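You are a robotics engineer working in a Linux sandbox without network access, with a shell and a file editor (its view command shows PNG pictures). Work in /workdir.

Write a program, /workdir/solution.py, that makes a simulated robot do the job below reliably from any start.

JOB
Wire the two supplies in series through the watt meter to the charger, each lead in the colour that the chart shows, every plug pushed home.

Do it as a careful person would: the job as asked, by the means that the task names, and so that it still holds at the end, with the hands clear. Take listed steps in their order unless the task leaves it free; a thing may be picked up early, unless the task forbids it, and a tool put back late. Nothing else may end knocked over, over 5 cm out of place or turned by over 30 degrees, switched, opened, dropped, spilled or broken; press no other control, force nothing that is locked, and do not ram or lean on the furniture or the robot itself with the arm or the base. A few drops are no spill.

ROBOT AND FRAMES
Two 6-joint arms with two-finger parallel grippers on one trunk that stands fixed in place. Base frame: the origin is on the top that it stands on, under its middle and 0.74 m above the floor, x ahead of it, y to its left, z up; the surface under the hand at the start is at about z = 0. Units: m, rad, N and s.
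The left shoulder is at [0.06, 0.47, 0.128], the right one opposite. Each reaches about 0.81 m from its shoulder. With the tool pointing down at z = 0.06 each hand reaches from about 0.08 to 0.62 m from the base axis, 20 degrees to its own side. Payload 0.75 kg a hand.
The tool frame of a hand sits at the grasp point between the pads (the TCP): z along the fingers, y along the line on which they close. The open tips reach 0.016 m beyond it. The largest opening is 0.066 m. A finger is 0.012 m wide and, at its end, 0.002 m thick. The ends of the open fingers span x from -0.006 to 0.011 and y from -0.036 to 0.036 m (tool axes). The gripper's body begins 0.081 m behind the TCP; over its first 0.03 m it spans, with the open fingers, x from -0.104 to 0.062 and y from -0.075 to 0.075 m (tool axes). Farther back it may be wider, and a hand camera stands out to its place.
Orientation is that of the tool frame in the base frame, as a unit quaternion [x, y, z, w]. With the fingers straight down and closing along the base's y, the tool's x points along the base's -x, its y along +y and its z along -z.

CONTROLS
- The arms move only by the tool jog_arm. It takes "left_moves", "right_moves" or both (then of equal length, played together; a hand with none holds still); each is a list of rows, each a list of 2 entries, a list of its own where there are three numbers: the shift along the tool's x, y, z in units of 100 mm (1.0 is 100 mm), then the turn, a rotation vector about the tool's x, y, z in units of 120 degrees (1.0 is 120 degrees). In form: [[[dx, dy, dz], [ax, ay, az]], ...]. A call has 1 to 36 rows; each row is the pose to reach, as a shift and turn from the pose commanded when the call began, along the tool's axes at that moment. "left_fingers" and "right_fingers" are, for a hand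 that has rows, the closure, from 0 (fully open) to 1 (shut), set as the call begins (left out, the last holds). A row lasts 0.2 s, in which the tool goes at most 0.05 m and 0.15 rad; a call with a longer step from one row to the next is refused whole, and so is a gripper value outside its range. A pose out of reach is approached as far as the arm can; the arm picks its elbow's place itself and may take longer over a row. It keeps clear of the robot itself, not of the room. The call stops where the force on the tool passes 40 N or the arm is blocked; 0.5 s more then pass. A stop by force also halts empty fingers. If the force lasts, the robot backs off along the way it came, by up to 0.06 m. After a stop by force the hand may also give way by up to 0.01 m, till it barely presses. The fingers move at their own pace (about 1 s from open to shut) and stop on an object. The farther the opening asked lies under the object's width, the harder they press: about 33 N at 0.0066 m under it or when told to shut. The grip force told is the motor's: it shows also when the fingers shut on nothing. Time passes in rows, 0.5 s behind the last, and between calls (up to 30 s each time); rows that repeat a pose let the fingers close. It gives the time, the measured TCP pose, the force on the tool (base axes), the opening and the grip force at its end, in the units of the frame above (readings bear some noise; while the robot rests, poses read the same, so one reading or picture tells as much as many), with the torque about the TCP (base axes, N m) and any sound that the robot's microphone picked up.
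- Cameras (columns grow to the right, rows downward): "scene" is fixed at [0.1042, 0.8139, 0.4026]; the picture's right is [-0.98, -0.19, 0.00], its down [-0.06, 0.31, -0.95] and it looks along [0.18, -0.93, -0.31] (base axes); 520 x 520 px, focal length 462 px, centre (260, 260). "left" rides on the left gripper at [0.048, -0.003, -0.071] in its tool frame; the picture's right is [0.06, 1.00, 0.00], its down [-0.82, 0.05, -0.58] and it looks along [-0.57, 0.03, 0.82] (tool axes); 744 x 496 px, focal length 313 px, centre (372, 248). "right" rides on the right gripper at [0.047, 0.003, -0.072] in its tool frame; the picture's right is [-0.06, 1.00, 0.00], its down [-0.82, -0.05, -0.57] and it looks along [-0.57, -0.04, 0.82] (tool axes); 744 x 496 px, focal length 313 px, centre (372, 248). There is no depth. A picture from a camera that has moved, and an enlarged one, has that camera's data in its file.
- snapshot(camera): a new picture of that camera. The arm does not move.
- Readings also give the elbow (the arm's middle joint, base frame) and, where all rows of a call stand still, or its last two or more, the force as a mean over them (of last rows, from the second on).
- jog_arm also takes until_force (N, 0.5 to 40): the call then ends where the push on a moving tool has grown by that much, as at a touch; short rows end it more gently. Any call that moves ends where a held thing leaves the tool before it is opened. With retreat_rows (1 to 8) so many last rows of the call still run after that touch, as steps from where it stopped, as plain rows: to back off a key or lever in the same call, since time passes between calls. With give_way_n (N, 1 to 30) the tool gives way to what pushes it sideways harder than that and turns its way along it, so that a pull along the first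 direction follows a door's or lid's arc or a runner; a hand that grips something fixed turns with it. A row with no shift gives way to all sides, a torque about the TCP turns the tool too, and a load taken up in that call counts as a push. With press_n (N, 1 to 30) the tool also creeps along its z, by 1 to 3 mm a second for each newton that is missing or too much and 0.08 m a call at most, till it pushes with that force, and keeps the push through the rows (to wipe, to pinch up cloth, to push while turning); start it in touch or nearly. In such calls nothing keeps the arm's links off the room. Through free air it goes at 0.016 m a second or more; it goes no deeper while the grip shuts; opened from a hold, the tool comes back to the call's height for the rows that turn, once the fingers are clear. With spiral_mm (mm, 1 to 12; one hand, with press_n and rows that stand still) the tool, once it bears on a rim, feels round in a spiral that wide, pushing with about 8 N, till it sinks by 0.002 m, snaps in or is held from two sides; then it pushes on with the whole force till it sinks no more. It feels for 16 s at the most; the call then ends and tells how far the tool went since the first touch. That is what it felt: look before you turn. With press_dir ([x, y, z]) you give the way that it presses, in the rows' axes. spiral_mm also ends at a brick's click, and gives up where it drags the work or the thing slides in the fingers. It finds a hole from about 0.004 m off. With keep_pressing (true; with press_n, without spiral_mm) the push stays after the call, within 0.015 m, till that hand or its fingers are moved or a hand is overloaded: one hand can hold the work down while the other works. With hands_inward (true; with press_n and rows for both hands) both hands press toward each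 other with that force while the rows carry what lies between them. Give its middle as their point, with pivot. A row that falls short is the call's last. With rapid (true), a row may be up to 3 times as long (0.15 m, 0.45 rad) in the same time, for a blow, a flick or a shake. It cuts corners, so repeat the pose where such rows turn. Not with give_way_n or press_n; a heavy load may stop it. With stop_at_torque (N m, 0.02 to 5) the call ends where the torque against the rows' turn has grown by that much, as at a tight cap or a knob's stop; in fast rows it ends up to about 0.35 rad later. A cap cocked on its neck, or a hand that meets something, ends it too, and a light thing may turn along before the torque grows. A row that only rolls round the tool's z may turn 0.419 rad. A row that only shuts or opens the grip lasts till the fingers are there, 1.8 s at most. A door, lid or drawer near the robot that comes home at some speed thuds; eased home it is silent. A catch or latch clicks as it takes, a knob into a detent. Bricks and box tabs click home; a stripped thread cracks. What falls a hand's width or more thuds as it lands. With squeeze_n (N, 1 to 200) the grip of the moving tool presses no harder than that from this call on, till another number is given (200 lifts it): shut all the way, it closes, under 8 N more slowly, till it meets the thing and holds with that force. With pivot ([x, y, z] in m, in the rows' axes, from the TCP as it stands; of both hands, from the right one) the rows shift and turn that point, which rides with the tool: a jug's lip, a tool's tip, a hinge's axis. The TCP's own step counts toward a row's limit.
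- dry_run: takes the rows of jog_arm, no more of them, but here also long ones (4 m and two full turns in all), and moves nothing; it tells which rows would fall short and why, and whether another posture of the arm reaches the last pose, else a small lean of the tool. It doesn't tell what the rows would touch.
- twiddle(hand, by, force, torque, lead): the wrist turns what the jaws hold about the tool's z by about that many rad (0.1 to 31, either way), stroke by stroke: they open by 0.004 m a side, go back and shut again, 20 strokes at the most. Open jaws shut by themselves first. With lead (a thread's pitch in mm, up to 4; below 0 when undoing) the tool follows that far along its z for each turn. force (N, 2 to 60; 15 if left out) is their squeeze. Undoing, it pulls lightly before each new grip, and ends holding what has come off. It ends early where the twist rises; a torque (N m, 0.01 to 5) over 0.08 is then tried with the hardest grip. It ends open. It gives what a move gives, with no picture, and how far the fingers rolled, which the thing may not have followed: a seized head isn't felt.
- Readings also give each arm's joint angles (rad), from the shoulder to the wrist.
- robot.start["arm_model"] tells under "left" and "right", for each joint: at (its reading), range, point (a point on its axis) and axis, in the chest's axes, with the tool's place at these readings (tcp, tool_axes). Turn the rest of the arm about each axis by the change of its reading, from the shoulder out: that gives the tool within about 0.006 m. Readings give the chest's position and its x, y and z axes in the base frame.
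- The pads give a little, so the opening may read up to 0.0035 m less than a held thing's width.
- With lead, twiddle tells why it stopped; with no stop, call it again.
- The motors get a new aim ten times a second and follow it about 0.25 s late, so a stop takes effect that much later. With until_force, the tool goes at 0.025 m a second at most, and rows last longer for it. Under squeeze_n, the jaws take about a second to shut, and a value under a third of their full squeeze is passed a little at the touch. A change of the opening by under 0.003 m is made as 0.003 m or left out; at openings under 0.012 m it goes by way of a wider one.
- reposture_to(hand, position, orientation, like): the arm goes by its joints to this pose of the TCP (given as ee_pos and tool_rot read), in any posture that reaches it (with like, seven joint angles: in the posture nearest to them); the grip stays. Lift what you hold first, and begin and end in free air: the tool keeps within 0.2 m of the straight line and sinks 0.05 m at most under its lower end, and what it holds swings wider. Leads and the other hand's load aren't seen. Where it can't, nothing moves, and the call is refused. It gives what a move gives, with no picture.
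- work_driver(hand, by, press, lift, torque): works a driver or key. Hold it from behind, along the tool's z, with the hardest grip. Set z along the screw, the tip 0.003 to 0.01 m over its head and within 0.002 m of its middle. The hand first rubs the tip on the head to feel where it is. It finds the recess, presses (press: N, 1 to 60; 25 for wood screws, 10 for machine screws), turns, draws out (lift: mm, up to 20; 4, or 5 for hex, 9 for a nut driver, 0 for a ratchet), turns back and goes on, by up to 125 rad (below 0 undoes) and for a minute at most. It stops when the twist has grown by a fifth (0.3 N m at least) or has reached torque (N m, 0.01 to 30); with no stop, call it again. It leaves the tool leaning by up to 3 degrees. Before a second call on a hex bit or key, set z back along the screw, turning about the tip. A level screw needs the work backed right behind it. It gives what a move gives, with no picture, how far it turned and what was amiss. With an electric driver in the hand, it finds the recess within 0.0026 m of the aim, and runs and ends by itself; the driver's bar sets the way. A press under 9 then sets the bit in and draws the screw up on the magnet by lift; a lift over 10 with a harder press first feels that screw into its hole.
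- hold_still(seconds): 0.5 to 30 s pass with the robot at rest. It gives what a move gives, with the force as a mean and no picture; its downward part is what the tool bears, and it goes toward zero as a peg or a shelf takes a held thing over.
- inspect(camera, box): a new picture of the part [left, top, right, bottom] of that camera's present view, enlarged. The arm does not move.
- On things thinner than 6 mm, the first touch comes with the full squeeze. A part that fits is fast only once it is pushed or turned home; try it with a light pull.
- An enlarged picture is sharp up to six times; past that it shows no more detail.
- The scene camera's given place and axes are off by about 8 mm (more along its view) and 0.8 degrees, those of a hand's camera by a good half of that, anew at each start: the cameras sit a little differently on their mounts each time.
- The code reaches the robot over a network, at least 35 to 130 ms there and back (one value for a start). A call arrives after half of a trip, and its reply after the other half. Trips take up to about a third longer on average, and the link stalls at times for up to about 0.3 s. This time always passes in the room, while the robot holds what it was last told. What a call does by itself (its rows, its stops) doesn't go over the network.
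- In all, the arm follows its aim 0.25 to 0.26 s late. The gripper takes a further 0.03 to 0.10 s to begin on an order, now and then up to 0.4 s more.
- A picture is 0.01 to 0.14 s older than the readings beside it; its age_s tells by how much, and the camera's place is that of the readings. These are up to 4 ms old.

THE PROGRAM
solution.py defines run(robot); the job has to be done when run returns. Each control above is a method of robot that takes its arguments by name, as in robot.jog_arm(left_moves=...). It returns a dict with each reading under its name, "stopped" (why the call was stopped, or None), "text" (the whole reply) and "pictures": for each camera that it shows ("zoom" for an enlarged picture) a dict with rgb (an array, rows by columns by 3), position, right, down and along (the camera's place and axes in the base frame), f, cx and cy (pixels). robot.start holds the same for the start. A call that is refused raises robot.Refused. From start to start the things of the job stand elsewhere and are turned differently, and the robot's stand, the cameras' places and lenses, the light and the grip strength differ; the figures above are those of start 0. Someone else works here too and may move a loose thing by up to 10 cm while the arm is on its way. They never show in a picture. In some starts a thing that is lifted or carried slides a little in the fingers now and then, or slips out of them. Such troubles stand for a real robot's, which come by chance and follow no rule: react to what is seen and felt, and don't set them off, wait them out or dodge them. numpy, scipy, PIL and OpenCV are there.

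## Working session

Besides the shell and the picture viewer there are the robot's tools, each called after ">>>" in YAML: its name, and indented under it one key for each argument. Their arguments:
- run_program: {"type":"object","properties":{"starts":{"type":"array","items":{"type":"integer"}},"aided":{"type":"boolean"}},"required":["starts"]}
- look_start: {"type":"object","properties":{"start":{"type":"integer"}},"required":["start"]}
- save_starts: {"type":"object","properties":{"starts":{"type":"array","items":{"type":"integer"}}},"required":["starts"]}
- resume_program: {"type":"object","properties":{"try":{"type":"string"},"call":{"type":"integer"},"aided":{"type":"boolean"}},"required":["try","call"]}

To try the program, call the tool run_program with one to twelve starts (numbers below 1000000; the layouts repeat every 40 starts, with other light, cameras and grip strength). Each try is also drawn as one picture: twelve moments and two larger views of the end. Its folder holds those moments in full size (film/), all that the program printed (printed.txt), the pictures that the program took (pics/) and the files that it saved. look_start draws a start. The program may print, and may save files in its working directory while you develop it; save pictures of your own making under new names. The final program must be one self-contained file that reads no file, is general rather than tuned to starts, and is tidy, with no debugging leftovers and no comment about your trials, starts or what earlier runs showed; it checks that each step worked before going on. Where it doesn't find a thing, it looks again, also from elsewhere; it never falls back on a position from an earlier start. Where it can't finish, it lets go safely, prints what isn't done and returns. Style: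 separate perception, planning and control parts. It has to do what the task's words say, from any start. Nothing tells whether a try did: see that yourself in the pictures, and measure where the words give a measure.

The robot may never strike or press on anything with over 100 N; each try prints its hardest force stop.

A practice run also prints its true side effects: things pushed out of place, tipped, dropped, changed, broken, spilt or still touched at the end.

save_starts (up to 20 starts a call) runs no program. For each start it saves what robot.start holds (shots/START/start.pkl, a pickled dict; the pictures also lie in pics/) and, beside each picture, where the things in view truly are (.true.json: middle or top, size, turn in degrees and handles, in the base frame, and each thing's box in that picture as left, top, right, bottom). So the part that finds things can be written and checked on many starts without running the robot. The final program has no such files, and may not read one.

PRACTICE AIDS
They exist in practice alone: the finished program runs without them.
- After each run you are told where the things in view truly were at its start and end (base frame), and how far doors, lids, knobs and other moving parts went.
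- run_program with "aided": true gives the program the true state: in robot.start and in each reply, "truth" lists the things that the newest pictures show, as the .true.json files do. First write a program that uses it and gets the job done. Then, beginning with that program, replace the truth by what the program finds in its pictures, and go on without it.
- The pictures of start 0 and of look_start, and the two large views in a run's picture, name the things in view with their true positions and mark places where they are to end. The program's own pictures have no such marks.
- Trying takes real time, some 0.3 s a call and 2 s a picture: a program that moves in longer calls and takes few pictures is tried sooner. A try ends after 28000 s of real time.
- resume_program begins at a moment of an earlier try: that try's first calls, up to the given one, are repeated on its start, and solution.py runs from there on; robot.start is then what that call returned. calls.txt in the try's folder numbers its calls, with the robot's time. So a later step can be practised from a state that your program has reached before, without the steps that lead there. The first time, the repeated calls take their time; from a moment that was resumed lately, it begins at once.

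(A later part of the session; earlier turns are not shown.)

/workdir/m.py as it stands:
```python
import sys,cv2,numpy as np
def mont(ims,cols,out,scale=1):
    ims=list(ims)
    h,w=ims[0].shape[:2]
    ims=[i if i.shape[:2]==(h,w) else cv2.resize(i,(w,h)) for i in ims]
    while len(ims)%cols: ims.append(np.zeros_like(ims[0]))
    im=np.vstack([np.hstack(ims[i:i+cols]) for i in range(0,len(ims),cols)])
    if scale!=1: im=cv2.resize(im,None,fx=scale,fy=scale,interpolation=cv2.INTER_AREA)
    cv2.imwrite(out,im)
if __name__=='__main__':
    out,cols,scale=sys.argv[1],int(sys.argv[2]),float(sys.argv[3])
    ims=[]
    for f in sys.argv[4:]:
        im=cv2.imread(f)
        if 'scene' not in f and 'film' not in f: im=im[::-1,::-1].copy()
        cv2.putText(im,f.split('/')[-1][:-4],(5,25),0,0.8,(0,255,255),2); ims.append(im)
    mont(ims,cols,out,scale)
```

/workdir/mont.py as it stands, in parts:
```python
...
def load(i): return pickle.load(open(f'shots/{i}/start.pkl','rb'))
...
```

```bash
cd /workdir; cat src/p_job.py; cat solution.py; cat dev.py; cat sh.py; cat rec.py
```

```text
# ======================================================================================
# Control: the job
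# ======================================================================================

STATION = np.array([0.25, 0.2, 0.55])  # Where the left camera looks down from; the right one opposite.
CARRY_HEIGHT = 0.075
HOLD_FORCE = 26.0
PLUG_BOX = np.array(list(itertools.product((-0.05, 0.03), (-0.025, 0.025), (0.0,))))


class Job:
    def __init__(self, robot):
        self.robot, start = Link(robot), robot.start
        chest = Pose(start["chest position"], np.array(start["chest axes"]).T)
        self.calibration = Calibration({side: Chain(start["arm_model"][side], chest) for side in ("left", "right")})
        self.hands = [Hand(self.robot, side, self.calibration) for side in ("left", "right")]
        self.links, self.filled = dict(LINKS), set()
        self.planner = Planner(self.hands, self.links)

    @property
    def rig(self):
        return self.calibration.rig

    def run(self):
        self.calibrate()
        for _ in range(self.limit):
            if len(self.filled) == len(SOCKETS):
                break
            bench = self.survey()
            step = self.planner.next_step(bench)
            if step is None:
                note("no step")
                break
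            note("STEP", step.hand.side, step.plug.colour, step.plug.middle[:2] * 1000, round(step.plug.pose.yaw / DEG), step.socket or step.spot.p, "cost %.2f" % step.cost, [round(v) for v in (step.grip.behind / MM, step.grip.pitch / DEG, step.grip.roll / DEG, step.grip.yaw / DEG, step.grip.opening / MM)])
            try:
                held = self.pick(step, bench)
                if step.socket:
                    self.plug_in(step.hand, step.plug.colour, held, step.socket)
                else:
                    self.lay_down(step.hand, held, step.spot)
            except Setback as setback:
                note("SETBACK", setback)
            self.withdraw(step.hand)
        note("filled", len(self.filled))

    limit = 16

    # ---- Looking ----

    def park(self, hand, shift=(0, 0, 0)):
        """Take a hand high up, to where its camera sees its half of the mat between the open fingers."""
        tool = hand.behind_camera((STATION + shift) * [1, hand.sign, 1], hand_axes(hand.sign * 90 * DEG, -45 * DEG))
        eye, gap = tool(hand.mount.p), tool(FINGERTIP)
        aim = eye + (gap - eye) * eye[2] / (eye[2] - gap[2])
        hand.go(tool.shifted([STATION[0] + shift[0] - aim[0], 0, 0]), speed=0.046, opening=FULL_OPENING)

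    def mat_map(self, hand):
        views = [hand.look(np.array([[x, hand.sign * y, 0] for x in (0.04, 0.46) for y in span]))
                 for span in ((-0.17, 0.17), (0.15, 0.49))]
        return MatMap(views, self.rig, [0.26, hand.sign * 0.16], [0.25, 0.34])

    def survey(self):
        """Map the mat from above, and from other places as long as plugs are missing."""
        maps = []
        for shift in ((0, 0, 0), (0.05, 0.05, 0), (-0.05, -0.04, -0.03)):
            for hand in self.hands:
                if any(shift):
                    self.park(hand, shift)
                maps.append(self.mat_map(hand))
            bench = Bench(maps, self.rig, self.links, self.filled)
            note("bench", bench.sure, " ".join("%s%.2f" % (p.colour[0], p.score) for p in bench.loose), bench=bench)
            if bench.sure:
                break
        return bench

    def search_rig(self, view):
        """Look for the row of sockets at any distance. True if it was found."""
        fixes, before = [], self.calibration.state[-3:].copy()
        for distance in np.arange(0.26, 0.50, 0.03):
            self.calibration.suppose_rig([distance, 0.03, 0.0], [0.015, 0.1, 4 * DEG])
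            fix = self.calibration.locate(view)
            if fix:
                fixes.append((sum(fix.support.values()), distance, fix))
        support, distance, fix = max(fixes, key=lambda entry: entry[0], default=(0, 0, None))
        if support < 3.5:
            self.calibration.suppose_rig(before, [0.015, 0.015, 2 * DEG])
            return False
        self.calibration.suppose_rig([distance, 0.03, 0.0], [0.05, 0.2, 10 * DEG])
        self.calibration.learn(view, fix)
        return True

    def see_panel(self, view):
        """Measure a view against the sockets and learn from it. None if they aren't made out."""
        fix = self.calibration.locate(view)
        note("panel", fix and (fix.camera.twist_from(self.calibration.forecast(view)[0]) * np.repeat([1000, 1 / DEG], 3)).round(1), fix and np.round(list(fix.support.values()), 1))
        if fix:
            self.calibration.learn(view, fix)
        return fix

    def look_from(self, hand, place, yaw, pitch):
        """A picture with the camera at a place; place and yaw are given as for the left hand."""
        hand.go(hand.behind_camera(np.multiply(place, [1, hand.sign, 1]), hand_axes(hand.sign * yaw * DEG, pitch * DEG)),
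                opening=FULL_OPENING)
        return hand.look()

    def measure_camera(self, hand):
        """Find how a hand's camera truly sits, from its fingertips against the mat."""
        views = [hand.lens]
        for x, y in ((0.14, 0.2), (0.11, 0.17), (0.13, 0.23), (0.10, 0.13), (0.15, 0.26), (0.09, 0.2)):
            views.append(self.look_from(hand, [x, y, 0.18], 0, 0))
            mount = measure_mount(views, hand.told_mount) if len(views) > 3 else None
            if mount:
                hand.mount = mount
                break
        note(hand.side, "mount", len(views), hand.mount.twist_from(hand.told_mount)[:3] * 1000)

    def calibrate(self):
        """Find the rig, and with its sockets each arm's errors."""
        self.park(self.hands[1])
        found = False
        for hand in self.hands:
            self.measure_camera(hand)
            good = 0
            for place, yaw, pitch in (([0.13, 0.18, 0.2], -10, 38), ([0.14, 0.03, 0.2], 5, 38), ([0.16, 0.1, 0.18], 0, 42),
                                      ([0.17, 0.22, 0.22], -20, 35), ([0.12, 0.08, 0.24], 0, 35)):
                view = self.look_from(hand, place, yaw, pitch)
                good += bool(self.see_panel(view) if found else self.search_rig(view))
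                found = found or good > 0
                if good == 2:
                    break
            if not good:
                raise Setback("the sockets were not found")
            for y in (0.04, 0.18):
                hand.go(Pose([self.rig.p[0] - 0.05, hand.sign * y, 0.095], hand_axes(self.rig.yaw, 22 * DEG)))
                self.see_panel(hand.look())
            self.park(hand)

    # ---- Handling ----

    def pick(self, step, bench):
        """Take a plug off the mat. Returns its pose in the tool's frame."""
        hand, plug, grip = step.hand, step.plug, step.grip
        hand.go(grip.tool(plug.pose).shifted([0, 0, 0.13]), grip.tool(plug.pose).shifted([0, 0, 0.07]), speed=0.046)
        for height, reach in ((0.022, 0.025), (0.0, 0.005)):
            plug = plug_from_close(hand.look(plug.pose(PLUG_BOX * 1.3)), self.rig, plug, reach)
            if plug is None:
                self.planner.missed.append(grip.tool(step.plug.pose))
                raise Setback("the plug is not where it was")
            note("plug at", (plug.middle - step.plug.middle) * 1000, rotation_vector(step.plug.pose.R.T @ plug.pose.R) / DEG)
            tool = grip.tool(plug.pose)
            hand.go(tool.shifted([0, 0, height + 0.015]), tool.shifted([0, 0, height]), speed=0.012, opening=grip.opening)
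            note("miss", (hand.pose.p - tool.p - [0, 0, height]) * 1000)
        held = hand.pose.inverse @ plug.pose
        hand.arm.grip(0.0)
        note("opening", hand.opening)
        if abs(hand.opening - 0.012) > 0.0022:
            self.planner.missed.append(grip.tool(step.plug.pose))
            raise Setback("the fingers didn't shut on the plug alone")
        held = upright(Pose(held.p * [1, 0, 1], rotation([0, 0, 0]) @ self.squared(held)))
        hand.go(hand.pose.shifted([0, 0, CARRY_HEIGHT - plug.pose.p[2]]), speed=0.015)
        return held

    @staticmethod
    def squared(held):
        along = unit(held.R[:, 0] * [1, 0, 1])
        return np.column_stack([along, [0, 1, 0], np.cross(along, [0, 1, 0])])

    def lay_down(self, hand, held, spot):
        tool = spot @ upright(held).inverse
        hand.go(tool.shifted([0, 0, CARRY_HEIGHT - spot.p[2]]), speed=0.02)
        hand.go(tool.shifted([0, 0, 2 * MM]), speed=0.012)

    def sight(self, hand, colour, held, socket):
        """Look at a held plug before its socket.

        Returns its pose in the tool's frame, and in the socket's.
        """
        view = hand.look(hand.pose(held([[-0.02, 0, 0]]) + np.array([[0, -0.04, 0], [0, 0.04, 0]])).tolist()
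                         + self.rig(socket_point(socket) + [[0, y, z] for y in (-0.055, 0.055) for z in (-0.014, 0.014)]).tolist())
        held = plug_in_hand(view, colour, held)
        if held is None or hand.opening < 0.009:
            raise Setback("the plug is no longer in the hand")
        fix = self.see_panel(view)
        camera = fix.camera if fix else self.calibration.forecast(view)[0]
        seen = (camera @ hand.mount.inverse @ held).shifted(-socket_point(socket))
        note("tip", seen(PIN_TIP) * 1000, "axis", seen.R[1:, 0] / DEG, "held", held.p * 1000, np.arctan2(-held.R[2, 0], -held.R[0, 0]) / DEG)
        return held, seen

    def line_up(self, hand, colour, held, socket):
        """Bring a held plug's pin to just before its socket.

        Returns the plug's pose in the tool's frame, and the tool's pose with the pin's tip in the mouth.
        """
        for _ in range(3):
            hand.go(*(before_socket(self.rig, socket, gap) @ upright(held).inverse for gap in (0.017, 0.009)), speed=0.008)
            held, seen = self.sight(hand, colour, held, socket)
            if np.linalg.norm(seen(PIN_TIP)[1:]) < 3.5 * MM and np.linalg.norm(seen.R[1:, 0]) < 2.5 * DEG:
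                break
        mouth = hand.pose.shifted(-self.rig.R @ seen(PIN_TIP))
        tip = held(PIN_TIP)
        for gap in (6.5, 4.5, 3.0, 2.0):
            hand.arm.creep(hand.needed(mouth.shifted(-gap * MM * self.rig.R[:, 0])))
            miss = (hand.pose(tip) - mouth(tip)) @ self.rig.R
            note("creep", gap, miss * 1000)
            if gap < 5 and np.linalg.norm(miss[1:]) < 0.5 * MM:
                break
        return held, mouth

    def press_home(self, hand, held, mouth, socket):
        """Push a plug along its axis, harder and harder, till it snaps in. False if it doesn't.

        Before the push gets hard enough to turn the rig, the other hand holds that down.
        """
        inward, tip, snaps = self.rig.R[:, 0], held(PIN_TIP), self.robot.snaps
        lag = hand.arm.angles_at(hand.arm.command) - hand.arm.angles
        helper = next(other for other in self.hands if other is not hand)
        turning_force = 10.0 / (abs(socket_point(socket)[1]) + RIG_HALF_WIDTH)
        braced = False

        def depth():
            return (hand.pose(tip) - mouth(tip)) @ inward

        def push(force, lead=1 * MM):
            goal = hand.needed(mouth.shifted(inward * (depth() + lead)))
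            went_on = hand.arm.push(goal, lag, tip, force * inward)
            note("push", force, (hand.pose(tip) - mouth(tip)) @ self.rig.R * 1000, np.round(hand.arm.told("wrist_force")), self.robot.snaps - snaps, went_on)
            return went_on

        try:
            if depth() < 0:
                push(0, lead=2 * MM - depth())
                push(4, lead=2 * MM)
                push(8)
                if depth() < 3.5 * MM:
                    hand.arm.relax()
                    hand.arm.feel_in(inward, 8, 2.5 * MM)
                    note("felt", (hand.pose(tip) - mouth(tip)) @ self.rig.R * 1000)
                    if depth() < 3.5 * MM:
                        return False
                    mouth = hand.pose.shifted(-depth() * inward)
            for force in range(11, 38, 2):
                if self.robot.snaps > snaps or depth() > PIN_LENGTH + 0.014:
                    break
                if not braced and (force > turning_force or depth() > PIN_LENGTH + 2 * MM):
                    braced = True
                    self.hold_rig(helper, socket)
                if not push(force):
                    break
            return self.robot.snaps > snaps
        finally:
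            hand.arm.relax()
            self.calibration.loosen_rig(np.array([0.5 * MM, 0.3 * MM, 0.1 * DEG]) * (1 + max(0.0, depth() - PIN_LENGTH) / MM))
            if braced:
                helper.arm.relax()
                self.rise(helper)

    def hold_rig(self, helper, socket):
        """Press the rig onto the mat with the idle hand's fingertips."""
        tool = self.planner.brace(self.rig, helper, socket)
        if tool:
            helper.go(tool.shifted([0, 0.03 * helper.sign, 0.2]), tool.shifted([0, 0, 0.04]), opening=0.0)
            helper.go(tool.shifted([0, 0, 2 * MM]), speed=0.01)
            lag = helper.arm.lag @ [1, 0]
            helper.arm.push(helper.needed(tool), lag, FINGERTIP * [0, 0, 1], np.array([0, 0, -HOLD_FORCE]))
            note("hold", self.rig.inverse(helper.pose(FINGERTIP * [0, 0, 1])) * 1000, np.round(helper.arm.told("wrist_force")))

    def plug_in(self, hand, colour, held, socket):
        """Carry a held plug to its socket, line it up by eye and push it home."""
        hand.go(before_socket(self.rig, socket, 0.03, CARRY_HEIGHT - SOCKET_HEIGHT) @ upright(held).inverse, speed=0.02)
        held, _ = self.sight(hand, colour, held, socket)
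        for _ in range(3):
            held, mouth = self.line_up(hand, colour, held, socket)
            if self.press_home(hand, held, mouth, socket):
                self.filled.add(socket)
                hand.arm.grip(0.028)
                hand.look(self.rig(socket_point(socket) + [[x, y, z] for x in (0, -0.045) for y in (-0.03, 0.03) for z in (-0.014, 0.014)]))
                hand.go(hand.pose.shifted([0, 0, 0.025]), Pose(self.rig([-0.05, socket_point(socket)[1], 0.1]), hand_axes(self.rig.yaw, 22 * DEG)), speed=0.015)
                note("CHECK", socket)
                self.see_panel(hand.look(self.rig(socket_point(socket) + [[x, y, z] for x in (0, -0.045) for y in (-0.11, 0.11) for z in (-0.014, 0.014)])))
                return
            if (hand.pose.p - mouth.p) @ self.rig.R[:, 0] > 3.5 * MM:
                break
        raise Setback("the plug didn't go home")

    def rise(self, hand):
        hand.go(hand.pose.shifted([0, 0, max(0.14 - hand.pose.p[2], 0.02)]), speed=0.02)
        self.park(hand)

    def withdraw(self, hand):
        """Let go and take the hand straight up and away."""
        if hand.opening < 0.02:
            hand.arm.grip(0.026)
        self.rise(hand)
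import sys; sys.path.insert(0,'/workdir')
import dev
from dev import *
from rec import Rec
def run(robot):
    robot=Rec(robot); dev.ROBOT=robot
    job=Job(robot); dev.JOB=job
    Job.limit=15
    try:
        job.run()
    finally:
        robot.save(); dev.finish()
import glob,pickle,json,sys,time,os
for _f in sorted(glob.glob('/workdir/src/*.py')): exec(compile(open(_f).read(),_f,'exec'))
np.set_printoptions(suppress=True,linewidth=200,precision=2)
from m import mont
def views(run):
    out=[]; last=None
    for i,(n,k,r,*c) in enumerate(pickle.load(open(run+'/log.pkl','rb'))):
        if 'left_ee_pos' in r: last=r
        for cam,p in r.get('pictures',{}).items():
            v=View(p); v.hand=k.get('camera',cam); v.kind=n; v.index=i; v.reading=last; v.truth=r.get('truth'); out.append(v)
    return out
def draw(im,px,col=(0,255,0),s=1):
    for u in np.reshape(px,(-1,2)):
        if np.all(np.abs(u)<5000): cv2.circle(im,tuple(np.round((u+.5)*s*16-8).astype(int).tolist()),12,col,-1,cv2.LINE_AA,4)
def true_plugs(truth):
    out=[]
    for t in truth:
        if 'plug' in t['name']:
            R=rotation([0,0,(t['yaw']+90)*DEG])@rotation([0,(t['tilt']-90)*DEG,0])
            out.append((t['name'].split()[0],Pose(np.array(t['centre'])+R@[0.0106,0,0],R)))
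    return out
def show_plug(v,pose,colour,size=300,gain=1.3):
    pts,nrm,tg,found,on=outline_edges(v,pose,colour,0.6*MM); px=v.project(pose(pts))
    c=(px.min(0)+px.max(0))/2; h=(px.max(0)-px.min(0)).max()*0.62; s=size/(2*h)
    M=np.array([[s,0,size/2-s*c[0]],[0,s,size/2-s*c[1]]]); im=cv2.warpAffine((v.rgb[...,::-1]*gain).clip(0,255).astype('u1'),M,(size,size),flags=cv2.INTER_CUBIC)
    draw(im,(px*s+M[:,2])[found]); draw(im,(px*s+M[:,2])[~found],(255,0,255)); return im[::-1,::-1].copy()
class _R: pass
def load_job(run):
    L=pickle.load(open(run+'/log.pkl','rb')); r=_R(); r.start=L[0][2]; job=Job(r)
    st,mounts=pickle.load(open(run+'/cal.pkl','rb')); job.calibration.state=st; job.calibration.covariance=np.eye(27)*1e-3**2
    H={h.side:h for h in job.hands}
    for s,m in mounts.items(): H[s].mount=Pose(*m)
    vs=[]
    for v in views(run):
        if v.kind=='start' or v.hand=='scene': continue
        h=H[v.hand]; job.robot.reading=v.reading; v.n=v.index; v.side=v.hand; v.opening=h.opening
        v.angles=h.arm.angles_at(v.read@h.told_mount.inverse); vs.append(h.placed(v))
    return job,vs,L
def map_image(m,plugs=(),ways=()):
    b,r,y=m.shares; im=np.where(m.seen[...,None],235,170)*np.ones(3); 
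    im=im*(1-np.clip(b+r+y,0,1))[...,None]+r[...,None]*[0,0,230]+y[...,None]*[0,190,220]; im=im.clip(0,255).astype('u1')
    def px(p): return ((np.asarray(p)[...,:2]-m.origin)/MM)[...,::-1]
    for w in ways:
        if w is not None: draw(im,px(w),(0,200,0))
    for p in plugs:
        c=px(p.pose([[0,.008,0],[.017,0,0],[0,-.008,0],[-.03,-.008,0],[-.03,.008,0]])); cv2.polylines(im,[np.round(c).astype(int)],True,(255,80,0),1,cv2.LINE_AA)
    im=im[::-1,::-1].copy()
    for p in plugs:
        c=np.array(im.shape[1::-1])-px(p.pose([.02,0,0])); cv2.putText(im,'%d'%(p.score*100),(int(c[0])-8,int(c[1])),0,.4,(200,0,0),1,cv2.LINE_AA)
    return im

ROBOT=None; JOB=None; NOTES=[]; STATES=[]
def _fmt(a):
    if isinstance(a,np.ndarray): return '['+' '.join('%.1f'%v if abs(a).max()>1.5 else '%.2f'%v for v in a.ravel())+']'
    if isinstance(a,(float,np.floating)): return '%.4g'%a
    return str(a).replace('np.float64','')
def note(*a,bench=None):
    n=len(ROBOT.log)-1 if ROBOT else 0
    line='%d '%n+' '.join(_fmt(x) for x in a); NOTES.append(line)
    if ROBOT is None: print(line); return
    STATES.append((n,JOB.calibration.state.copy(),JOB.calibration.covariance.copy(),set(JOB.filled)))
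    if bench is not None:
        P=bench.loose
        cv2.imwrite('map%03d.png'%n,np.hstack([map_image(m,P) for m in bench.maps[-2:]]))
def finish():
    open('notes.txt','w').write('\n'.join(NOTES)+'\n')
    pickle.dump((JOB.calibration.state,{h.side:(h.mount.p,h.mount.R) for h in JOB.hands}),open('cal.pkl','wb'))
    pickle.dump(STATES,open('states.pkl','wb'))
    print('filled',len(JOB.filled),'steps',sum('STEP' in l for l in NOTES),[l for l in NOTES if 'SETBACK' in l][:6])
"""python3 sh.py run cols scale n1 n2 ... : montage of the pictures taken at these calls (upright)"""
from dev import *
run=glob.glob('runs/'+sys.argv[1])[0]; L=pickle.load(open(run+'/log.pkl','rb')); ims=[]
for n in map(int,sys.argv[4:]):
    p=list(L[n][2]['pictures'].values())[0]; im=np.ascontiguousarray(p['rgb'][::-1,::-1,2::-1]); cv2.putText(im,str(n),(5,30),0,1,(0,255,255),2); ims.append(im)
mont(ims,int(sys.argv[2]),'tmp/a.png',float(sys.argv[3]))
import pickle,time
class Rec:
    """dev only: records the calls"""
    def __init__(s,robot): s._r=robot; s.start=robot.start; s.Refused=robot.Refused; s.log=[('start',{},robot.start)]; s.keep=True
    def __getattr__(s,n):
        def f(**k):
            r=getattr(s._r,n)(**k); s.log.append((n,k,r)); return r
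        return f
    def save(s): pickle.dump(s.log,open('log.pkl','wb'))
```

```bash
cd /workdir; ls runs | tail; cat runs/016_start42/notes.txt | cut -c1-150 | sed -n '1,175p'
```

```text
014_start43
014_start67
015_start42
015_start49
015_start53
015_start67
016_start42
016_start49
016_start53
016_start67
7 left mount 4 [4.5 -1.6 -3.9]
11 panel [5.5 0.6 4.5 -0.1 1.1 0.1] [1.00 1.00 1.00 0.90 0.90 0.90 1.00 0.90 0.90 0.90]
13 panel [-2.4 1.2 -4.7 0.6 -0.1 0.2] [1.00 0.70 0.90 1.00 1.00]
15 panel [-0.50 -0.10 -0.40 0.20 0.20 0.10] [0.90 0.30 1.00 1.00 0.80 1.00]
22 right mount 4 [0.3 1.1 3.5]
24 panel [-1.8 9.3 3.0 1.1 0.4 2.9] [0.90 0.90 0.90 0.90 0.90 0.80 0.90 1.00 0.90]
26 panel [1.9 0.7 0.2 0.1 -0.1 -0.1] [0.60 0.90 0.90 0.90 1.00 0.90 0.90 0.90]
28 panel [-0.8 -0.2 -1.7 -0.2 0.0 -0.3] [1.00 0.60 0.30 1.00 0.30]
30 panel [-0.80 -0.30 0.90 -0.00 0.20 -0.20] [0.70 1.00]
35 cable costs black {(0, 1): 2.3, (0, 2): 14.3, (0, 3): 13.7, (1, 2): 14.9, (1, 3): 14.3, (2, 3): 2.2}
35 cable costs red {(0, 1): 2.3, (0, 2): 13.1, (0, 3): 13.7, (1, 2): 13.7, (1, 3): 14.3, (2, 3): 2.2}
35 bench True b1.33 b1.32 b1.22 b1.21 r1.30 r1.29 r1.27 r1.26 y1.29 y1.28
35 STEP right black [293.5 1.5] 5 charger - cost 0.38 [18, 15, 0, 0, 28]
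37 close fits [None, [0.98, 0.94, 1.0], [0.16, 0.05, 0.0], [0.14, 0.3, 0.0]]
37 plug at [-0.1 4.7 0.2] [-0.26 -0.43 0.09]
38 miss [-1.48 0.91 -0.72]
39 close fits [[0.96, 1.0, 1.0]]
39 plug at [0.1 5.0 0.1] [0.13 -0.31 0.12]
40 miss [-0.9 1.6 1.1]
41 opening 0.0119
44 in hand [0.57, 0.11, 0.83]
44 panel [0.00 -0.30 -0.30 -0.00 -0.00 -0.00] [0.50]
44 tip [-30.2 -1.7 34.3] axis [-0.70 -1.13] held [-12.2 -0.3 16.0] -15.58
46 in hand [0.5, 0.5, 0.89]
46 panel [-0.20 -0.30 0.60 -0.00 0.20 -0.10] [0.90]
46 tip [-10.8 1.7 1.1] axis [-0.19 0.07] held [-12.5 -0.3 16.4] -15.23
47 creep 6.5 [-6.9 1.0 0.2]
48 creep 4.5 [-4.5 0.1 -0.3]
49 push 0 [0.87 0.79 0.14] [-6.0 -6.0 -1.0] 0 True
50 push 4 [1.36 0.51 -0.32] [-10.0 -7.0 1.0] 0 True
51 push 8 [1.35 0.59 -0.40] [-13.0 -10.0 2.0] 0 True
53 felt [12.0 -0.3 -1.1]
54 push 11 [12.7 0.6 -0.3] [-13.0 -7.0 1.0] 0 True
55 push 13 [13.1 0.6 -0.3] [-18.0 -8.0 -0.0] 0 True
56 push 15 [17.1 0.5 -0.6] [-16.0 -6.0 -2.0] 1 True
60 CHECK charger -
61 panel [-0.30 0.10 0.10 -0.00 -0.10 -0.00] [1.00 1.00 0.70]
67 cable costs black {(0, 1): 15.5, (0, 2): 16.1, (0, 3): 2.9, (1, 2): 2.3, (1, 3): 14.1, (2, 3): 14.7}
67 cable costs red {(0, 1): 2.4, (0, 2): 13.7, (0, 3): 13.0, (1, 2): 14.3, (1, 3): 13.7, (2, 3): 2.8}
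67 bench True b1.34 b1.32 b1.25 r1.30 r1.29 r1.27 r1.16 y1.29 y1.28
67 STEP left black [298.5 41.0] 47 meter out - cost -3.88 [18, 15, 0, 0, 28]
69 close fits [[0.98, 1.0, 1.0], [0.98, 1.0, 1.0], None, None]
69 plug at [0.4 3.6 -1.3] [-0.02 -0.23 -0.18]
70 miss [-0.6 -1.5 -0.1]
71 close fits [[1.0, 1.0, 1.0]]
71 plug at [1.0 3.8 -0.8] [0.31 -0.16 -0.16]
72 miss [-0.51 0.21 1.17]
73 opening 0.0117
76 in hand [0.62, 0.47, 0.74]
76 panel None None
76 tip [-32.1 2.7 32.3] axis [0.22 -0.57] held [-12.3 0.3 16.5] -15.09
78 in hand [0.61, 1.0, 0.87]
78 panel [-0.50 0.30 -0.70 0.00 -0.10 0.10] [0.90]
78 tip [-9.5 -0.1 0.1] axis [0.05 0.22] held [-12.5 0.3 16.9] -15.04
79 creep 6.5 [-6.8 -0.4 0.5]
80 creep 4.5 [-5.1 -0.4 0.1]
81 push 0 [1.8 -0.4 -0.3] [-6.0 9.0 -1.0] 0 True
82 push 4 [5.3 0.1 -0.5] [-8.0 9.0 -0.0] 0 True
83 push 8 [10.8 -0.2 -0.5] [-8.0 4.0 -0.0] 0 True
84 push 11 [11.9 -0.1 -0.5] [-15.0 11.0 -1.0] 0 True
85 push 13 [12.6 0.1 -0.6] [-17.0 11.0 -1.0] 0 True
86 push 15 [13.2 -0.1 -0.4] [-18.0 11.0 0.0] 0 True
87 push 17 [17.2 -0.2 -0.3] [-19.0 10.0 -1.0] 1 True
91 CHECK meter out -
92 panel [0.70 0.30 0.00 -0.10 0.10 -0.00] [0.50 1.00 0.50 0.70 0.40 0.70]
98 cable costs red {(0, 1): 2.3, (0, 2): 13.1, (0, 3): 13.7, (1, 2): 13.7, (1, 3): 14.3, (2, 3): 2.3}
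98 bench True b1.34 b1.32 r1.29 r1.29 r1.27 r1.27 y1.30 y1.27
98 STEP left yellow [277.5 168.0] 22 supply 1 + cost 0.67 [18, 15, 0, 0, 28]
100 close fits [[0.84, 0.06, 1.0], [0.99, 0.92, 1.0], [0.11, 0.1, 0.0], [0.09, 0.36, 0.07]]
100 plug at [-1.44 1.32 1.38] [-1.1 1.8 -2.1]
101 miss [-0.65 0.05 -0.01]
102 close fits [[0.98, 0.94, 1.0]]
102 plug at [-1.47 1.27 1.45] [-0.1 1.5 -2.1]
103 miss [-1.5 0.6 -0.7]
104 opening 0.0117
107 in hand [0.84, 1.0, 0.57]
107 panel None None
107 tip [-30.2 -0.9 32.9] axis [0.68 0.64] held [-14.4 0.3 16.9] -15.66
109 in hand [0.76, 1.0, 0.77]
109 panel [-0.30 -0.20 -1.40 -0.00 -0.10 0.00] [0.90]
109 tip [-8.7 0.2 -2.3] axis [-0.29 -0.09] held [-14.4 0.3 17.0] -15.51
110 creep 6.5 [-6.7 0.3 1.3]
111 creep 4.5 [-4.9 -1.3 -0.1]
112 creep 3 [-3.4 0.6 -0.3]
113 creep 2 [-0.60 -0.75 0.25]
114 push 0 [1.6 0.8 0.2] [-6.0 5.0 1.0] 0 True
115 push 4 [3.0 0.3 -0.4] [-8.0 2.0 0.0] 0 True
116 push 8 [5.9 0.1 -0.6] [-6.0 2.0 -4.0] 0 True
117 push 11 [9.3 -0.1 -0.7] [-10.0 3.0 -4.0] 0 True
118 push 13 [12.2 0.1 -0.5] [-14.0 5.0 -3.0] 0 True
119 push 15 [13.3 -0.1 -0.6] [-18.0 4.0 -2.0] 0 True
120 push 17 [13.8 -0.1 -0.6] [-20.0 4.0 -2.0] 0 True
121 push 19 [14.0 -0.1 -0.4] [-19.0 4.0 -2.0] 0 True
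124 hold [13.7 64.7 86.0] [3.0 7.0 32.0]
125 push 21 [18.4 0.0 -0.6] [-19.0 4.0 -4.0] 1 True
132 CHECK supply 1 +
133 panel [-1.6 0.3 -0.8 -0.1 -0.2 -0.2] [0.60 0.70 1.00]
139 cable costs red {(0, 1): 13.1, (0, 2): 2.3, (0, 3): 13.7, (1, 2): 13.7, (1, 3): 2.3, (2, 3): 14.3}
139 bench True b1.33 b1.24 r1.30 r1.28 r1.27 r1.27 y1.28
139 STEP left yellow [303.5 118.0] -40 supply 2 - cost -3.95 [18, 15, 0, 0, 28]
141 close fits [[0.98, 0.94, 1.0], [0.98, 0.94, 1.0]]
141 plug at [-4.1 7.0 1.8] [-0.1 2.1 3.7]
142 miss [1.30 -1.08 0.08]
143 close fits [[0.99, 0.95, 1.0]]
143 plug at [-3.9 6.7 1.1] [-0.2 1.3 3.7]
144 miss [0.77 0.41 0.71]
145 opening 0.0117
148 in hand [0.93, 1.0, 0.92]
148 panel None None
148 tip [-30.6 0.7 32.7] axis [-0.20 0.35] held [-12.8 0.1 17.1] -15.82
150 in hand [0.83, 1.0, 0.92]
150 panel [1.00 -0.10 -1.10 -0.00 -0.10 0.10] [0.90]
150 tip [-6.4 -3.1 1.1] axis [-0.23 0.35] held [-12.9 0.1 17.2] -15.71
151 creep 6.5 [-7.2 0.1 -1.2]
152 creep 4.5 [-5.3 0.3 -1.1]
153 creep 3 [-2.9 -0.4 0.4]
154 creep 2 [-1.7 0.3 -0.1]
155 push 0 [1.9 -0.3 -0.2] [-5.0 4.0 0.0] 0 True
156 push 4 [5.3 -0.0 -0.7] [-5.0 4.0 -3.0] 0 True
157 push 8 [8.4 0.0 -0.7] [-7.0 3.0 -2.0] 0 True
158 push 11 [11.7 -0.0 -0.8] [-8.0 2.0 -3.0] 0 True
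159 push 13 [12.8 -0.2 -0.9] [-17.0 6.0 -2.0] 0 True
160 push 15 [13.3 -0.2 -0.7] [-17.0 6.0 -0.0] 0 True
161 push 17 [14.1 -0.0 -0.8] [-21.0 8.0 -1.0] 0 True
162 push 19 [15.1 -0.1 -0.8] [-21.0 6.0 -2.0] 0 True
163 push 21 [18.1 -0.1 -0.4] [-20.0 4.0 -1.0] 1 True
167 CHECK supply 2 -
168 panel [-0.90 -0.60 -0.20 0.10 -0.10 0.20] [1.00 0.60 0.40 1.00 0.60]
174 cable costs red {(0, 1): 13.1, (0, 2): 2.1, (0, 3): 13.7, (1, 2): 13.7, (1, 3): 2.4, (2, 3): 14.3}
174 bench True b1.33 b1.23 r1.31 r1.29 r1.28 r1.27
174 STEP left black [251.5 225.5] 8 meter in - cost 0.04 [18, 15, 0, 0, 28]
176 close fits [[0.95, 0.83, 1.0], [0.95, 0.83, 1.0], [0.13, 0.09, 0.0], [0.09, 0.33, 0.0]]
176 plug at [-1.7 3.0 -1.8] [-0.16 -0.41 1.41]
177 miss [0.80 -0.82 0.23]
178 close fits [[1.0, 1.0, 1.0]]
178 plug at [-0.9 2.9 -1.6] [-0.16 -0.73 1.44]
179 miss [0.30 -0.52 0.44]
180 opening 0.0117
183 in hand [0.64, 0.56, 0.76]
183 panel None None
183 tip [-29.2 2.4 31.9] axis [0.20 -1.17] held [-11.3 0.2 16.1] -15.4
185 in hand [0.67, 0.89, 0.89]
185 panel [0.40 0.30 0.10 0.00 0.10 -0.00] [0.80]
185 tip [-8.4 1.3 0.4] axis [0.08 0.07] held [-11.5 0.2 16.6] -15.05
186 creep 6.5 [-7.3 -0.9 0.7]
187 creep 4.5 [-4.6 0.2 -0.5]
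188 push 0 [2.4 -0.2 -0.2] [-6.0 8.0 -1.0] 0 True
189 push 4 [5.7 -0.4 -0.6] [-8.0 9.0 -1.0] 0 True
190 push 8 [9.7 -0.4 -0.3] [-8.0 6.0 -1.0] 0 True
191 push 11 [11.6 -0.4 -0.4] [-14.0 9.0 -2.0] 0 True
192 push 13 [12.8 -0.5 -0.4] [-17.0 10.0 -0.0] 0 True
193 push 15 [13.5 -0.6 -0.3] [-21.0 11.0 0.0] 0 True
194 push 17 [15.8 -0.4 -0.2] [-17.0 5.0 2.0] 0 True
195 push 19 [17.0 -0.4 -0.4] [-20.0 9.0 -0.0] 1 True
199 CHECK meter in -
200 panel [0.30 0.20 0.30 0.00 0.10 -0.00] [0.20 0.50 0.60 0.70 0.40 0.60 1.00]
206 cable costs red {(0, 1): 13.1, (0, 2): 2.3, (0, 3): 13.7, (1, 2): 13.7, (1, 3): 2.3, (2, 3): 14.3}
206 bench True b1.32 r1.31 r1.29 r1.27 r1.27
206 STEP left black [252.0 281.5] 60 supply 1 - cost -4.00 [18, 15, 0, 0, 28]
208 close fits [[0.96, 1.0, 1.0], [0.97, 0.88, 1.0], [0.14, 0.05, 0.0], [0.24, 0.33, 0.0]]
208 plug at [1.7 5.3 -1.3] [2.1 0.2 -0.7]
209 miss [-0.74 -0.35 0.30]
210 close fits [[0.99, 0.94, 1.0]]
210 plug at [2.1 5.8 -1.7] [-0.04 -0.62 -0.64]
211 miss [0.11 -1.08 0.42]
212 opening 0.0117
215 in hand [0.68, 0.53, 0.68]
215 panel [0.40 -0.20 -0.80 -0.00 -0.10 -0.00] [0.50]
215 tip [-31.3 0.9 32.1] axis [0.78 -0.83] held [-12.4 0.5 16.9] -15.18
217 in hand [0.62, 0.78, 0.74]
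217 panel [0.40 -0.00 -0.90 -0.00 -0.10 0.00] [0.90]
217 tip [-8.1 -1.7 -1.4] axis [0.11 0.26] held [-12.5 0.5 17.2] -14.98
218 creep 6.5 [-7.6 0.7 -0.9]
219 creep 4.5 [-4.8 0.7 -1.4]
220 creep 3 [-2.4 -0.0 0.0]
```

```bash
cd /workdir; cat runs/016_start42/notes.txt | cut -c1-120 | sed -n '176,215p'; echo; echo ==67; grep -nE "STEP|push|hold|felt|SETBACK|tip|panel" runs/016_start67/notes.txt | cut -d: -f2- | cut -c1-110 | sed -n '8,70p'
```

```text
221 push 0 [1.5 -0.6 0.1] [-5.0 2.0 -1.0] 0 True
222 push 4 [2.8 -0.3 -0.3] [-8.0 2.0 -1.0] 0 True
223 push 8 [2.9 -0.2 -0.3] [-13.0 5.0 -2.0] 0 True
225 felt [18.3 1.3 -1.9]
226 push 11 [18.3 -0.4 -0.0] [-18.0 4.0 1.0] 0 True
227 push 13 [18.4 -0.5 -0.1] [-21.0 5.0 2.0] 0 True
228 push 15 [18.4 -0.5 -0.1] [-19.0 3.0 0.0] 0 True
229 push 17 [19.2 -0.3 0.0] [-21.0 5.0 0.0] 0 True
232 hold [24.0 54.8 87.1] [4.0 6.0 2.0]
233 push 19 [20.2 0.1 0.2] [-6.0 1.0 3.0] 0 True
234 push 21 [20.1 0.1 0.0] [-9.0 3.0 2.0] 0 True
235 push 23 [20.1 0.1 0.1] [-10.0 3.0 -1.0] 0 True
236 push 25 [20.1 0.1 0.1] [-12.0 4.0 -0.0] 0 True
237 push 27 [20.2 0.1 0.1] [-15.0 3.0 2.0] 0 True
238 push 29 [20.2 0.1 0.1] [-13.0 1.0 3.0] 0 True
239 push 31 [20.2 0.0 0.0] [-18.0 4.0 2.0] 0 True
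240 push 33 [20.2 0.0 0.0] [-20.0 4.0 2.0] 0 True
241 push 35 [20.3 0.0 0.0] [-18.0 2.0 2.0] 0 True
242 push 37 [23.4 0.4 0.3] [-17.0 1.0 -2.0] 0 True
246 SETBACK the plug didn't go home
253 cable costs red {(0, 1): 2.2, (0, 2): 13.7, (0, 3): 13.1, (1, 2): 14.3, (1, 3): 13.7, (2, 3): 2.4}
253 bench True b0.99 r1.30 r1.29 r1.26 r1.25
253 STEP left black [345.0 313.5] 5 supply 1 - cost -3.53 [21, 15, -12, 0, 28]
255 close fits [[0.03, 0.0, 0.21], None]
255 SETBACK the plug is not where it was
261 cable costs red {(0, 1): 2.2, (0, 2): 14.3, (0, 3): 13.7, (1, 2): 13.7, (1, 3): 13.1, (2, 3): 2.5}
261 bench True b0.99 r1.29 r1.29 r1.26 r1.26
261 STEP left black [345.0 313.0] 3 supply 1 - cost -3.10 [18, 15, 0, 0, 21]
263 close fits [[0.14, 0.33, 0.0], [0.1, 0.0, 0.13]]
263 SETBACK the plug is not where it was
269 cable costs red {(0, 1): 2.2, (0, 2): 13.1, (0, 3): 13.7, (1, 2): 13.7, (1, 3): 14.3, (2, 3): 2.3}
269 bench True b0.94 r1.29 r1.29 r1.27 r1.26
269 STEP left black [345.0 313.0] 5 supply 1 - cost -2.84 [24, 27, -12, 0, 28]
271 close fits [[0.08, 0.12, 0.39]]
271 SETBACK the plug is not where it was
277 cable costs red {(0, 1): 2.4, (0, 2): 13.7, (0, 3): 13.1, (1, 2): 14.3, (1, 3): 13.7, (2, 3): 2.3}
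277 bench True b0.99 r1.29 r1.29 r1.27 r1.27
277 STEP left black [344.5 313.0] 5 supply 1 - cost -2.44 [24, 15, -24, 0, 28]
279 close fits [[0.0, 0.0, 0.39], None]
279 SETBACK the plug is not where it was

==67
35 STEP left black [278.5 263.5] 15 meter in - cost 0.05 [18, 15, 0, 0, 28]
44 panel None None
44 tip [-29.6 3.8 29.9] axis [0.36 -1.12] held [-13.8 0.3 16.8] -15.43
46 panel [0.60 0.00 0.20 0.00 0.10 0.10] [0.90]
46 tip [-8.7 -0.6 0.1] axis [0.16 -0.09] held [-13.9 0.3 17.0] -15.37
49 push 0 [1.6 0.5 0.0] [-5.0 6.0 0.0] 0 True
50 push 4 [5.0 0.1 -0.6] [-7.0 6.0 -0.0] 0 True
51 push 8 [5.7 -0.0 -0.9] [-9.0 4.0 -3.0] 0 True
52 push 11 [9.5 0.2 -0.6] [-9.0 3.0 -4.0] 0 True
53 push 13 [11.4 0.1 -0.8] [-14.0 7.0 -4.0] 0 True
54 push 15 [12.2 0.1 -0.9] [-17.0 8.0 -1.0] 0 True
55 push 17 [12.6 -0.2 -0.8] [-20.0 9.0 -0.0] 0 True
56 push 19 [13.3 -0.3 -1.0] [-24.0 13.0 -1.0] 0 True
57 push 21 [13.5 -0.4 -1.0] [-24.0 11.0 -1.0] 0 True
58 push 23 [13.8 -0.5 -1.1] [-22.0 8.0 -0.0] 0 True
59 push 25 [13.9 -0.5 -1.1] [-27.0 12.0 -2.0] 0 True
60 push 27 [17.8 -0.3 -1.0] [-22.0 3.0 -1.0] 1 True
65 panel [-0.40 -0.30 -0.40 0.10 -0.30 0.10] [0.40 0.90 0.60 0.70 0.30 1.00 1.00]
71 STEP left black [266.0 301.5] 62 supply 1 - cost -3.97 [18, 15, 0, 0, 28]
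80 panel None None
80 tip [-30.9 -2.4 32.8] axis [0.49 -0.73] held [-13.4 0.4 17.1] -15.2
82 panel [1.10 -0.60 -0.20 -0.00 -0.10 0.00] [0.90]
82 tip [-9.2 -0.1 -2.4] axis [0.09 -0.10] held [-13.6 0.4 17.3] -15.12
87 push 0 [0.3 -2.3 0.6] [-3.0 1.0 0.0] 0 True
88 push 4 [2.1 -2.6 1.1] [-6.0 2.0 -0.0] 0 True
89 push 8 [2.1 -2.8 1.0] [-9.0 2.0 -0.0] 0 True
91 felt [4.5 -0.1 -1.7]
92 push 11 [9.2 -0.7 1.9] [-26.0 4.0 -0.0] 0 True
93 push 13 [27.7 1.7 11.6] [-19.0 3.0 -4.0] 0 True
96 hold [4.1 43.9 18.3] [-4.0 -8.0 1.0]
97 push 15 [45.1 1.1 15.7] [-25.0 5.0 0.0] 0 True
101 SETBACK the plug didn't go home
108 STEP left black [248.5 154.5] 147 supply 1 - cost -2.81 [24, 0, 0, 0, 28]
111 SETBACK the plug is not where it was
118 STEP left black [248.5 154.5] 147 supply 1 - cost -2.48 [24, 15, -12, 0, 28]
121 SETBACK the plug is not where it was
128 STEP left black [248.5 154.0] 148 supply 1 - cost -2.36 [24, 15, 0, 12, 28]
131 SETBACK the plug is not where it was
138 STEP left black [285.5 -24.0] 159 supply 1 - cost -3.74 [18, 0, 0, 0, 28]
148 panel None None
148 tip [-25.5 -5.9 36.6] axis [1.5 3.3] held [-10.4 0.3 11.1] 1.818
150 panel None None
150 tip [-4.4 -9.8 5.2] axis [1.0 -2.6] held [-10.5 0.3 11.6] -0.8565
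152 panel None None
152 tip [-7.3 -7.3 2.8] axis [1.18 0.08] held [-10.4 0.3 11.5] -0.8749
154 panel None None
154 tip [-10.6 -4.4 0.2] axis [1.15 -0.30] held [-10.4 0.3 11.5] -0.9386
159 push 0 [0.1 -2.5 -0.4] [-6.0 2.0 -0.0] 0 True
160 push 4 [4.7 -3.9 -0.0] [-6.0 2.0 0.0] 0 True
161 push 8 [13.2 -2.4 3.3] [-6.0 1.0 -0.0] 0 True
162 push 11 [23.4 -3.4 5.1] [-6.0 2.0 0.0] 0 True
165 hold [4.0 43.3 17.7] [-2.0 -4.0 1.0]
166 push 13 [38.3 -3.7 7.6] [-6.0 2.0 -0.0] 0 True
170 SETBACK the plug didn't go home
189 STEP left black [262.0 144.0] 167 supply 1 - cost -2.95 [21, 15, 0, 0, 28]
192 SETBACK the plug is not where it was
205 STEP right red [212.0 -202.5] 28 meter out + cost 0.30 [18, 15, 0, 0, 28]
214 panel [-14.5 -14.8 0.5 -0.0 -0.0 4.2] [0.90]
214 tip [-46.7 -9.0 34.7] axis [5.1 -1.6] held [-10.3 -0.1 17.4] -15.68
216 panel [-0.60 -0.10 0.10 -0.00 -0.10 0.20] [0.90]
216 tip [-8.8 2.4 -0.1] axis [0.3 1.8] held [-10.8 -0.0 17.9] -13.78
221 push 0 [1.36 0.48 -0.14] [-7.0 -12.0 -0.0] 0 True
222 push 4 [1.6 0.6 0.4] [-10.0 -13.0 1.0] 0 True
```

```bash
cd /workdir; cat > lg.py <<'E'
"""python3 lg.py run n1 n2 ... : text of calls"""
import pickle,glob,sys,re
run=glob.glob('runs/'+sys.argv[1])[0]; L=pickle.load(open(run+'/log.pkl','rb'))
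for n in map(int,sys.argv[2:]):
    nm,k,r=L[n][:3]
    t=[l for l in r['text'].split('\n') if not re.match(r'(left|right)_|chest|time_s|truth',l)]
    print(n,nm,{a:b for a,b in k.items() if 'moves' not in a},'t=%.1f'%r.get('time_s',0),'| heard',r.get('heard'),'| stopped',r.get('stopped'),'|',' / '.join(t)[:330])
E
python3 lg.py 016_start42 53 224 225 226; python3 lg.py 016_start67 89 90 91 92 93; python3 sh.py 016_start67 2 0.6 82 80; python3 - <<'E'
import pickle
L=pickle.load(open('/workdir/runs/016_start67/log.pkl','rb'))
print(L[91][2].keys())
E
```

```text
53 jog_arm {'press_n': 8, 'spiral_mm': 2.5, 'press_dir': [-0.9703504326127581, 0.029800562322150993, 0.23985821731496418]} t=84.6 | heard None | stopped stopped in row 10 (right hand): it sank and bears again, or is held from two sides; the commanded pose is now the measured one | right joints allow a turn about the tool's z of: [1.92, -4.014] / the right tool went since the first touch: [0.011, -0.0004, 0.0001] / stopped in row 10 (right hand): it sank and bears again, or is held from two sides; the commanded pose is now the measured one
224 jog_arm {} t=343.9 | heard None | stopped None | left joints allow a turn about the tool's z of: [3.84, -2.094]
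225 jog_arm {'press_n': 8, 'spiral_mm': 2.5, 'press_dir': [-0.9678115751035197, -0.00910380629675778, 0.2515111842573936]} t=356.9 | heard None | stopped stopped in row 10 (left hand): it sank and bears again, or is held from two sides; the commanded pose is now the measured one | left joints allow a turn about the tool's z of: [3.84, -2.269] / the left tool went since the first touch: [0.0098, 0.0016, 0.0006] / stopped in row 10 (left hand): it sank and bears again, or is held from two sides; the commanded pose is now the measured one
226 jog_arm {} t=358.7 | heard None | stopped None | left joints allow a turn about the tool's z of: [3.84, -2.269]
89 jog_arm {} t=136.2 | heard None | stopped None | left joints allow a turn about the tool's z of: [3.665, -2.443]
90 jog_arm {} t=137.7 | heard None | stopped None | left joints allow a turn about the tool's z of: [3.665, -2.443]
91 jog_arm {'press_n': 8, 'spiral_mm': 2.5, 'press_dir': [-0.9752609000480932, -0.03733470380681294, 0.21788138224510487]} t=155.3 | heard None | stopped None | left joints allow a turn about the tool's z of: [3.491, -2.443] / the left tool went since the first touch: [0.0033, 0.0037, 0.0009]
92 jog_arm {} t=157.0 | heard None | stopped None | left joints allow a turn about the tool's z of: [3.491, -2.443]
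93 jog_arm {} t=158.6 | heard None | stopped None | left joints allow a turn about the tool's z of: [3.491, -2.443]
dict_keys(['stopped', 'text', 'time_s', 'left_ee_pos', 'left_tool_rot', 'left_wrist_force', 'left_mean force', 'left_ft_torque', 'left_opening', 'left_grip_force', 'left_joint angles', 'left_elbow', 'right_ee_pos', 'right_tool_rot', 'right_wrist_force', 'right_mean force', 'right_ft_torque', 'right_opening', 'right_grip_force', 'right_joint angles', 'right_elbow', "left joints allow a turn about the tool's z of", 'the left tool went since the first touch', 'chest position', 'chest axes', 'truth', 'pictures'])
```

```bash
cd /workdir; grep -nE "creep" runs/016_start67/notes.txt | cut -d: -f2- | sed -n '3,7p'; echo ==49; grep -E "STEP|hold|felt|SETBACK|push (0|8) |push.* 1 (True|False)" runs/016_start49/notes.txt | cut -c1-100 | head -50
```

```text
83 creep 6.5 [-8.7 0.8 -1.5]
84 creep 4.5 [-4.6 0.7 0.5]
85 creep 3 [-3.2 1.3 -0.0]
86 creep 2 [-0.11 -1.39 0.20]
155 creep 6.5 [-7.6 -5.4 0.9]
==49
35 STEP right black [287.5 -12.0] -21 charger - cost 0.54 [18, 15, 0, 0, 28]
42 SETBACK the right arm was stopped
49 STEP right black [294.0 -22.0] -20 charger - cost 0.57 [18, 15, 0, 0, 28]
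63 push 0 [-0.6 -2.7 0.3] [-2.0 -3.0 -2.0] 0 True
65 push 8 [0.3 -3.0 0.4] [-9.0 -4.0 -2.0] 0 True
67 felt [17.1 0.3 -0.8]
78 STEP left black [308.5 17.5] 37 meter out - cost -3.91 [18, 15, 0, 0, 28]
94 push 0 [-2.8 -0.8 -0.7] [-3.0 4.0 2.0] 0 True
96 push 8 [1.41 -0.33 -0.75] [-5.0 -4.0 4.0] 0 True
98 felt [17.5 -0.4 -1.6]
109 STEP right red [297.0 -232.5] -2 meter out + cost 0.67 [18, 15, 0, 0, 28]
127 push 0 [-2.6 -1.9 -1.2] [-1.0 -2.0 -4.0] 0 True
129 push 8 [0.1 -2.9 -0.2] [-5.0 0.0 -3.0] 0 True
131 felt [16.6 0.4 -0.9]
154 STEP right red [271.5 -193.0] -54 charger + cost -3.93 [18, 15, 0, 0, 28]
169 push 0 [1.7 0.4 0.0] [-5.0 -6.0 0.0] 0 True
171 push 8 [2.0 0.5 -0.1] [-13.0 -7.0 3.0] 0 True
173 felt [8.4 1.0 -1.1]
181 hold [14.0 -35.9 85.3] [3.0 -6.0 30.0]
188 push 33 [18.4 -0.9 -1.3] [2.0 3.0 4.0] 1 False
202 STEP left black [295.5 263.5] -13 supply 1 - cost 0.83 [18, 15, 0, 0, 28]
219 push 0 [1.49 0.58 -1.30] [-5.0 2.0 -0.0] 0 True
221 push 8 [3.7 -0.3 -0.9] [-12.0 4.0 -3.0] 0 True
228 hold [15.6 64.4 85.3] [2.0 4.0 25.0]
242 SETBACK the plug didn't go home
249 STEP left black [287.5 196.5] -38 meter in - cost 0.72 [18, 15, 0, 0, 28]
265 push 0 [1.30 0.19 0.45] [-6.0 6.0 0.0] 0 True
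267 push 8 [6.9 -0.5 -0.2] [-6.0 2.0 -3.0] 0 True
271 push 17 [17.6 -1.0 -0.1] [-21.0 8.0 -2.0] 1 True
282 STEP left black [361.0 300.0] 2 supply 1 - cost -3.83 [21, 15, 0, 0, 28]
284 SETBACK the plug is not where it was
290 STEP left black [361.0 300.0] 2 supply 1 - cost -3.35 [24, 27, 0, 0, 28]
292 SETBACK the plug is not where it was
298 STEP left black [361.0 300.0] 2 supply 1 - cost -2.95 [24, 15, -12, 0, 28]
300 SETBACK the plug is not where it was
306 STEP left black [361.0 300.0] 2 supply 1 - cost -2.70 [21, 15, 12, 0, 28]
308 SETBACK the plug is not where it was
314 STEP left black [361.0 300.0] 2 supply 1 - cost -2.33 [18, 15, -12, 0, 28]
316 SETBACK the plug is not where it was
322 STEP left black [361.0 300.0] 2 supply 1 - cost -2.06 [24, 15, 0, -12, 28]
324 SETBACK the plug is not where it was
330 STEP left black [361.0 300.0] 2 supply 1 - cost -1.84 [24, 27, 12, 0, 28]
332 SETBACK the plug is not where it was
338 STEP left black [361.0 300.0] 2 supply 1 - cost -1.60 [21, 15, -24, 0, 28]
340 SETBACK the plug is not where it was
```

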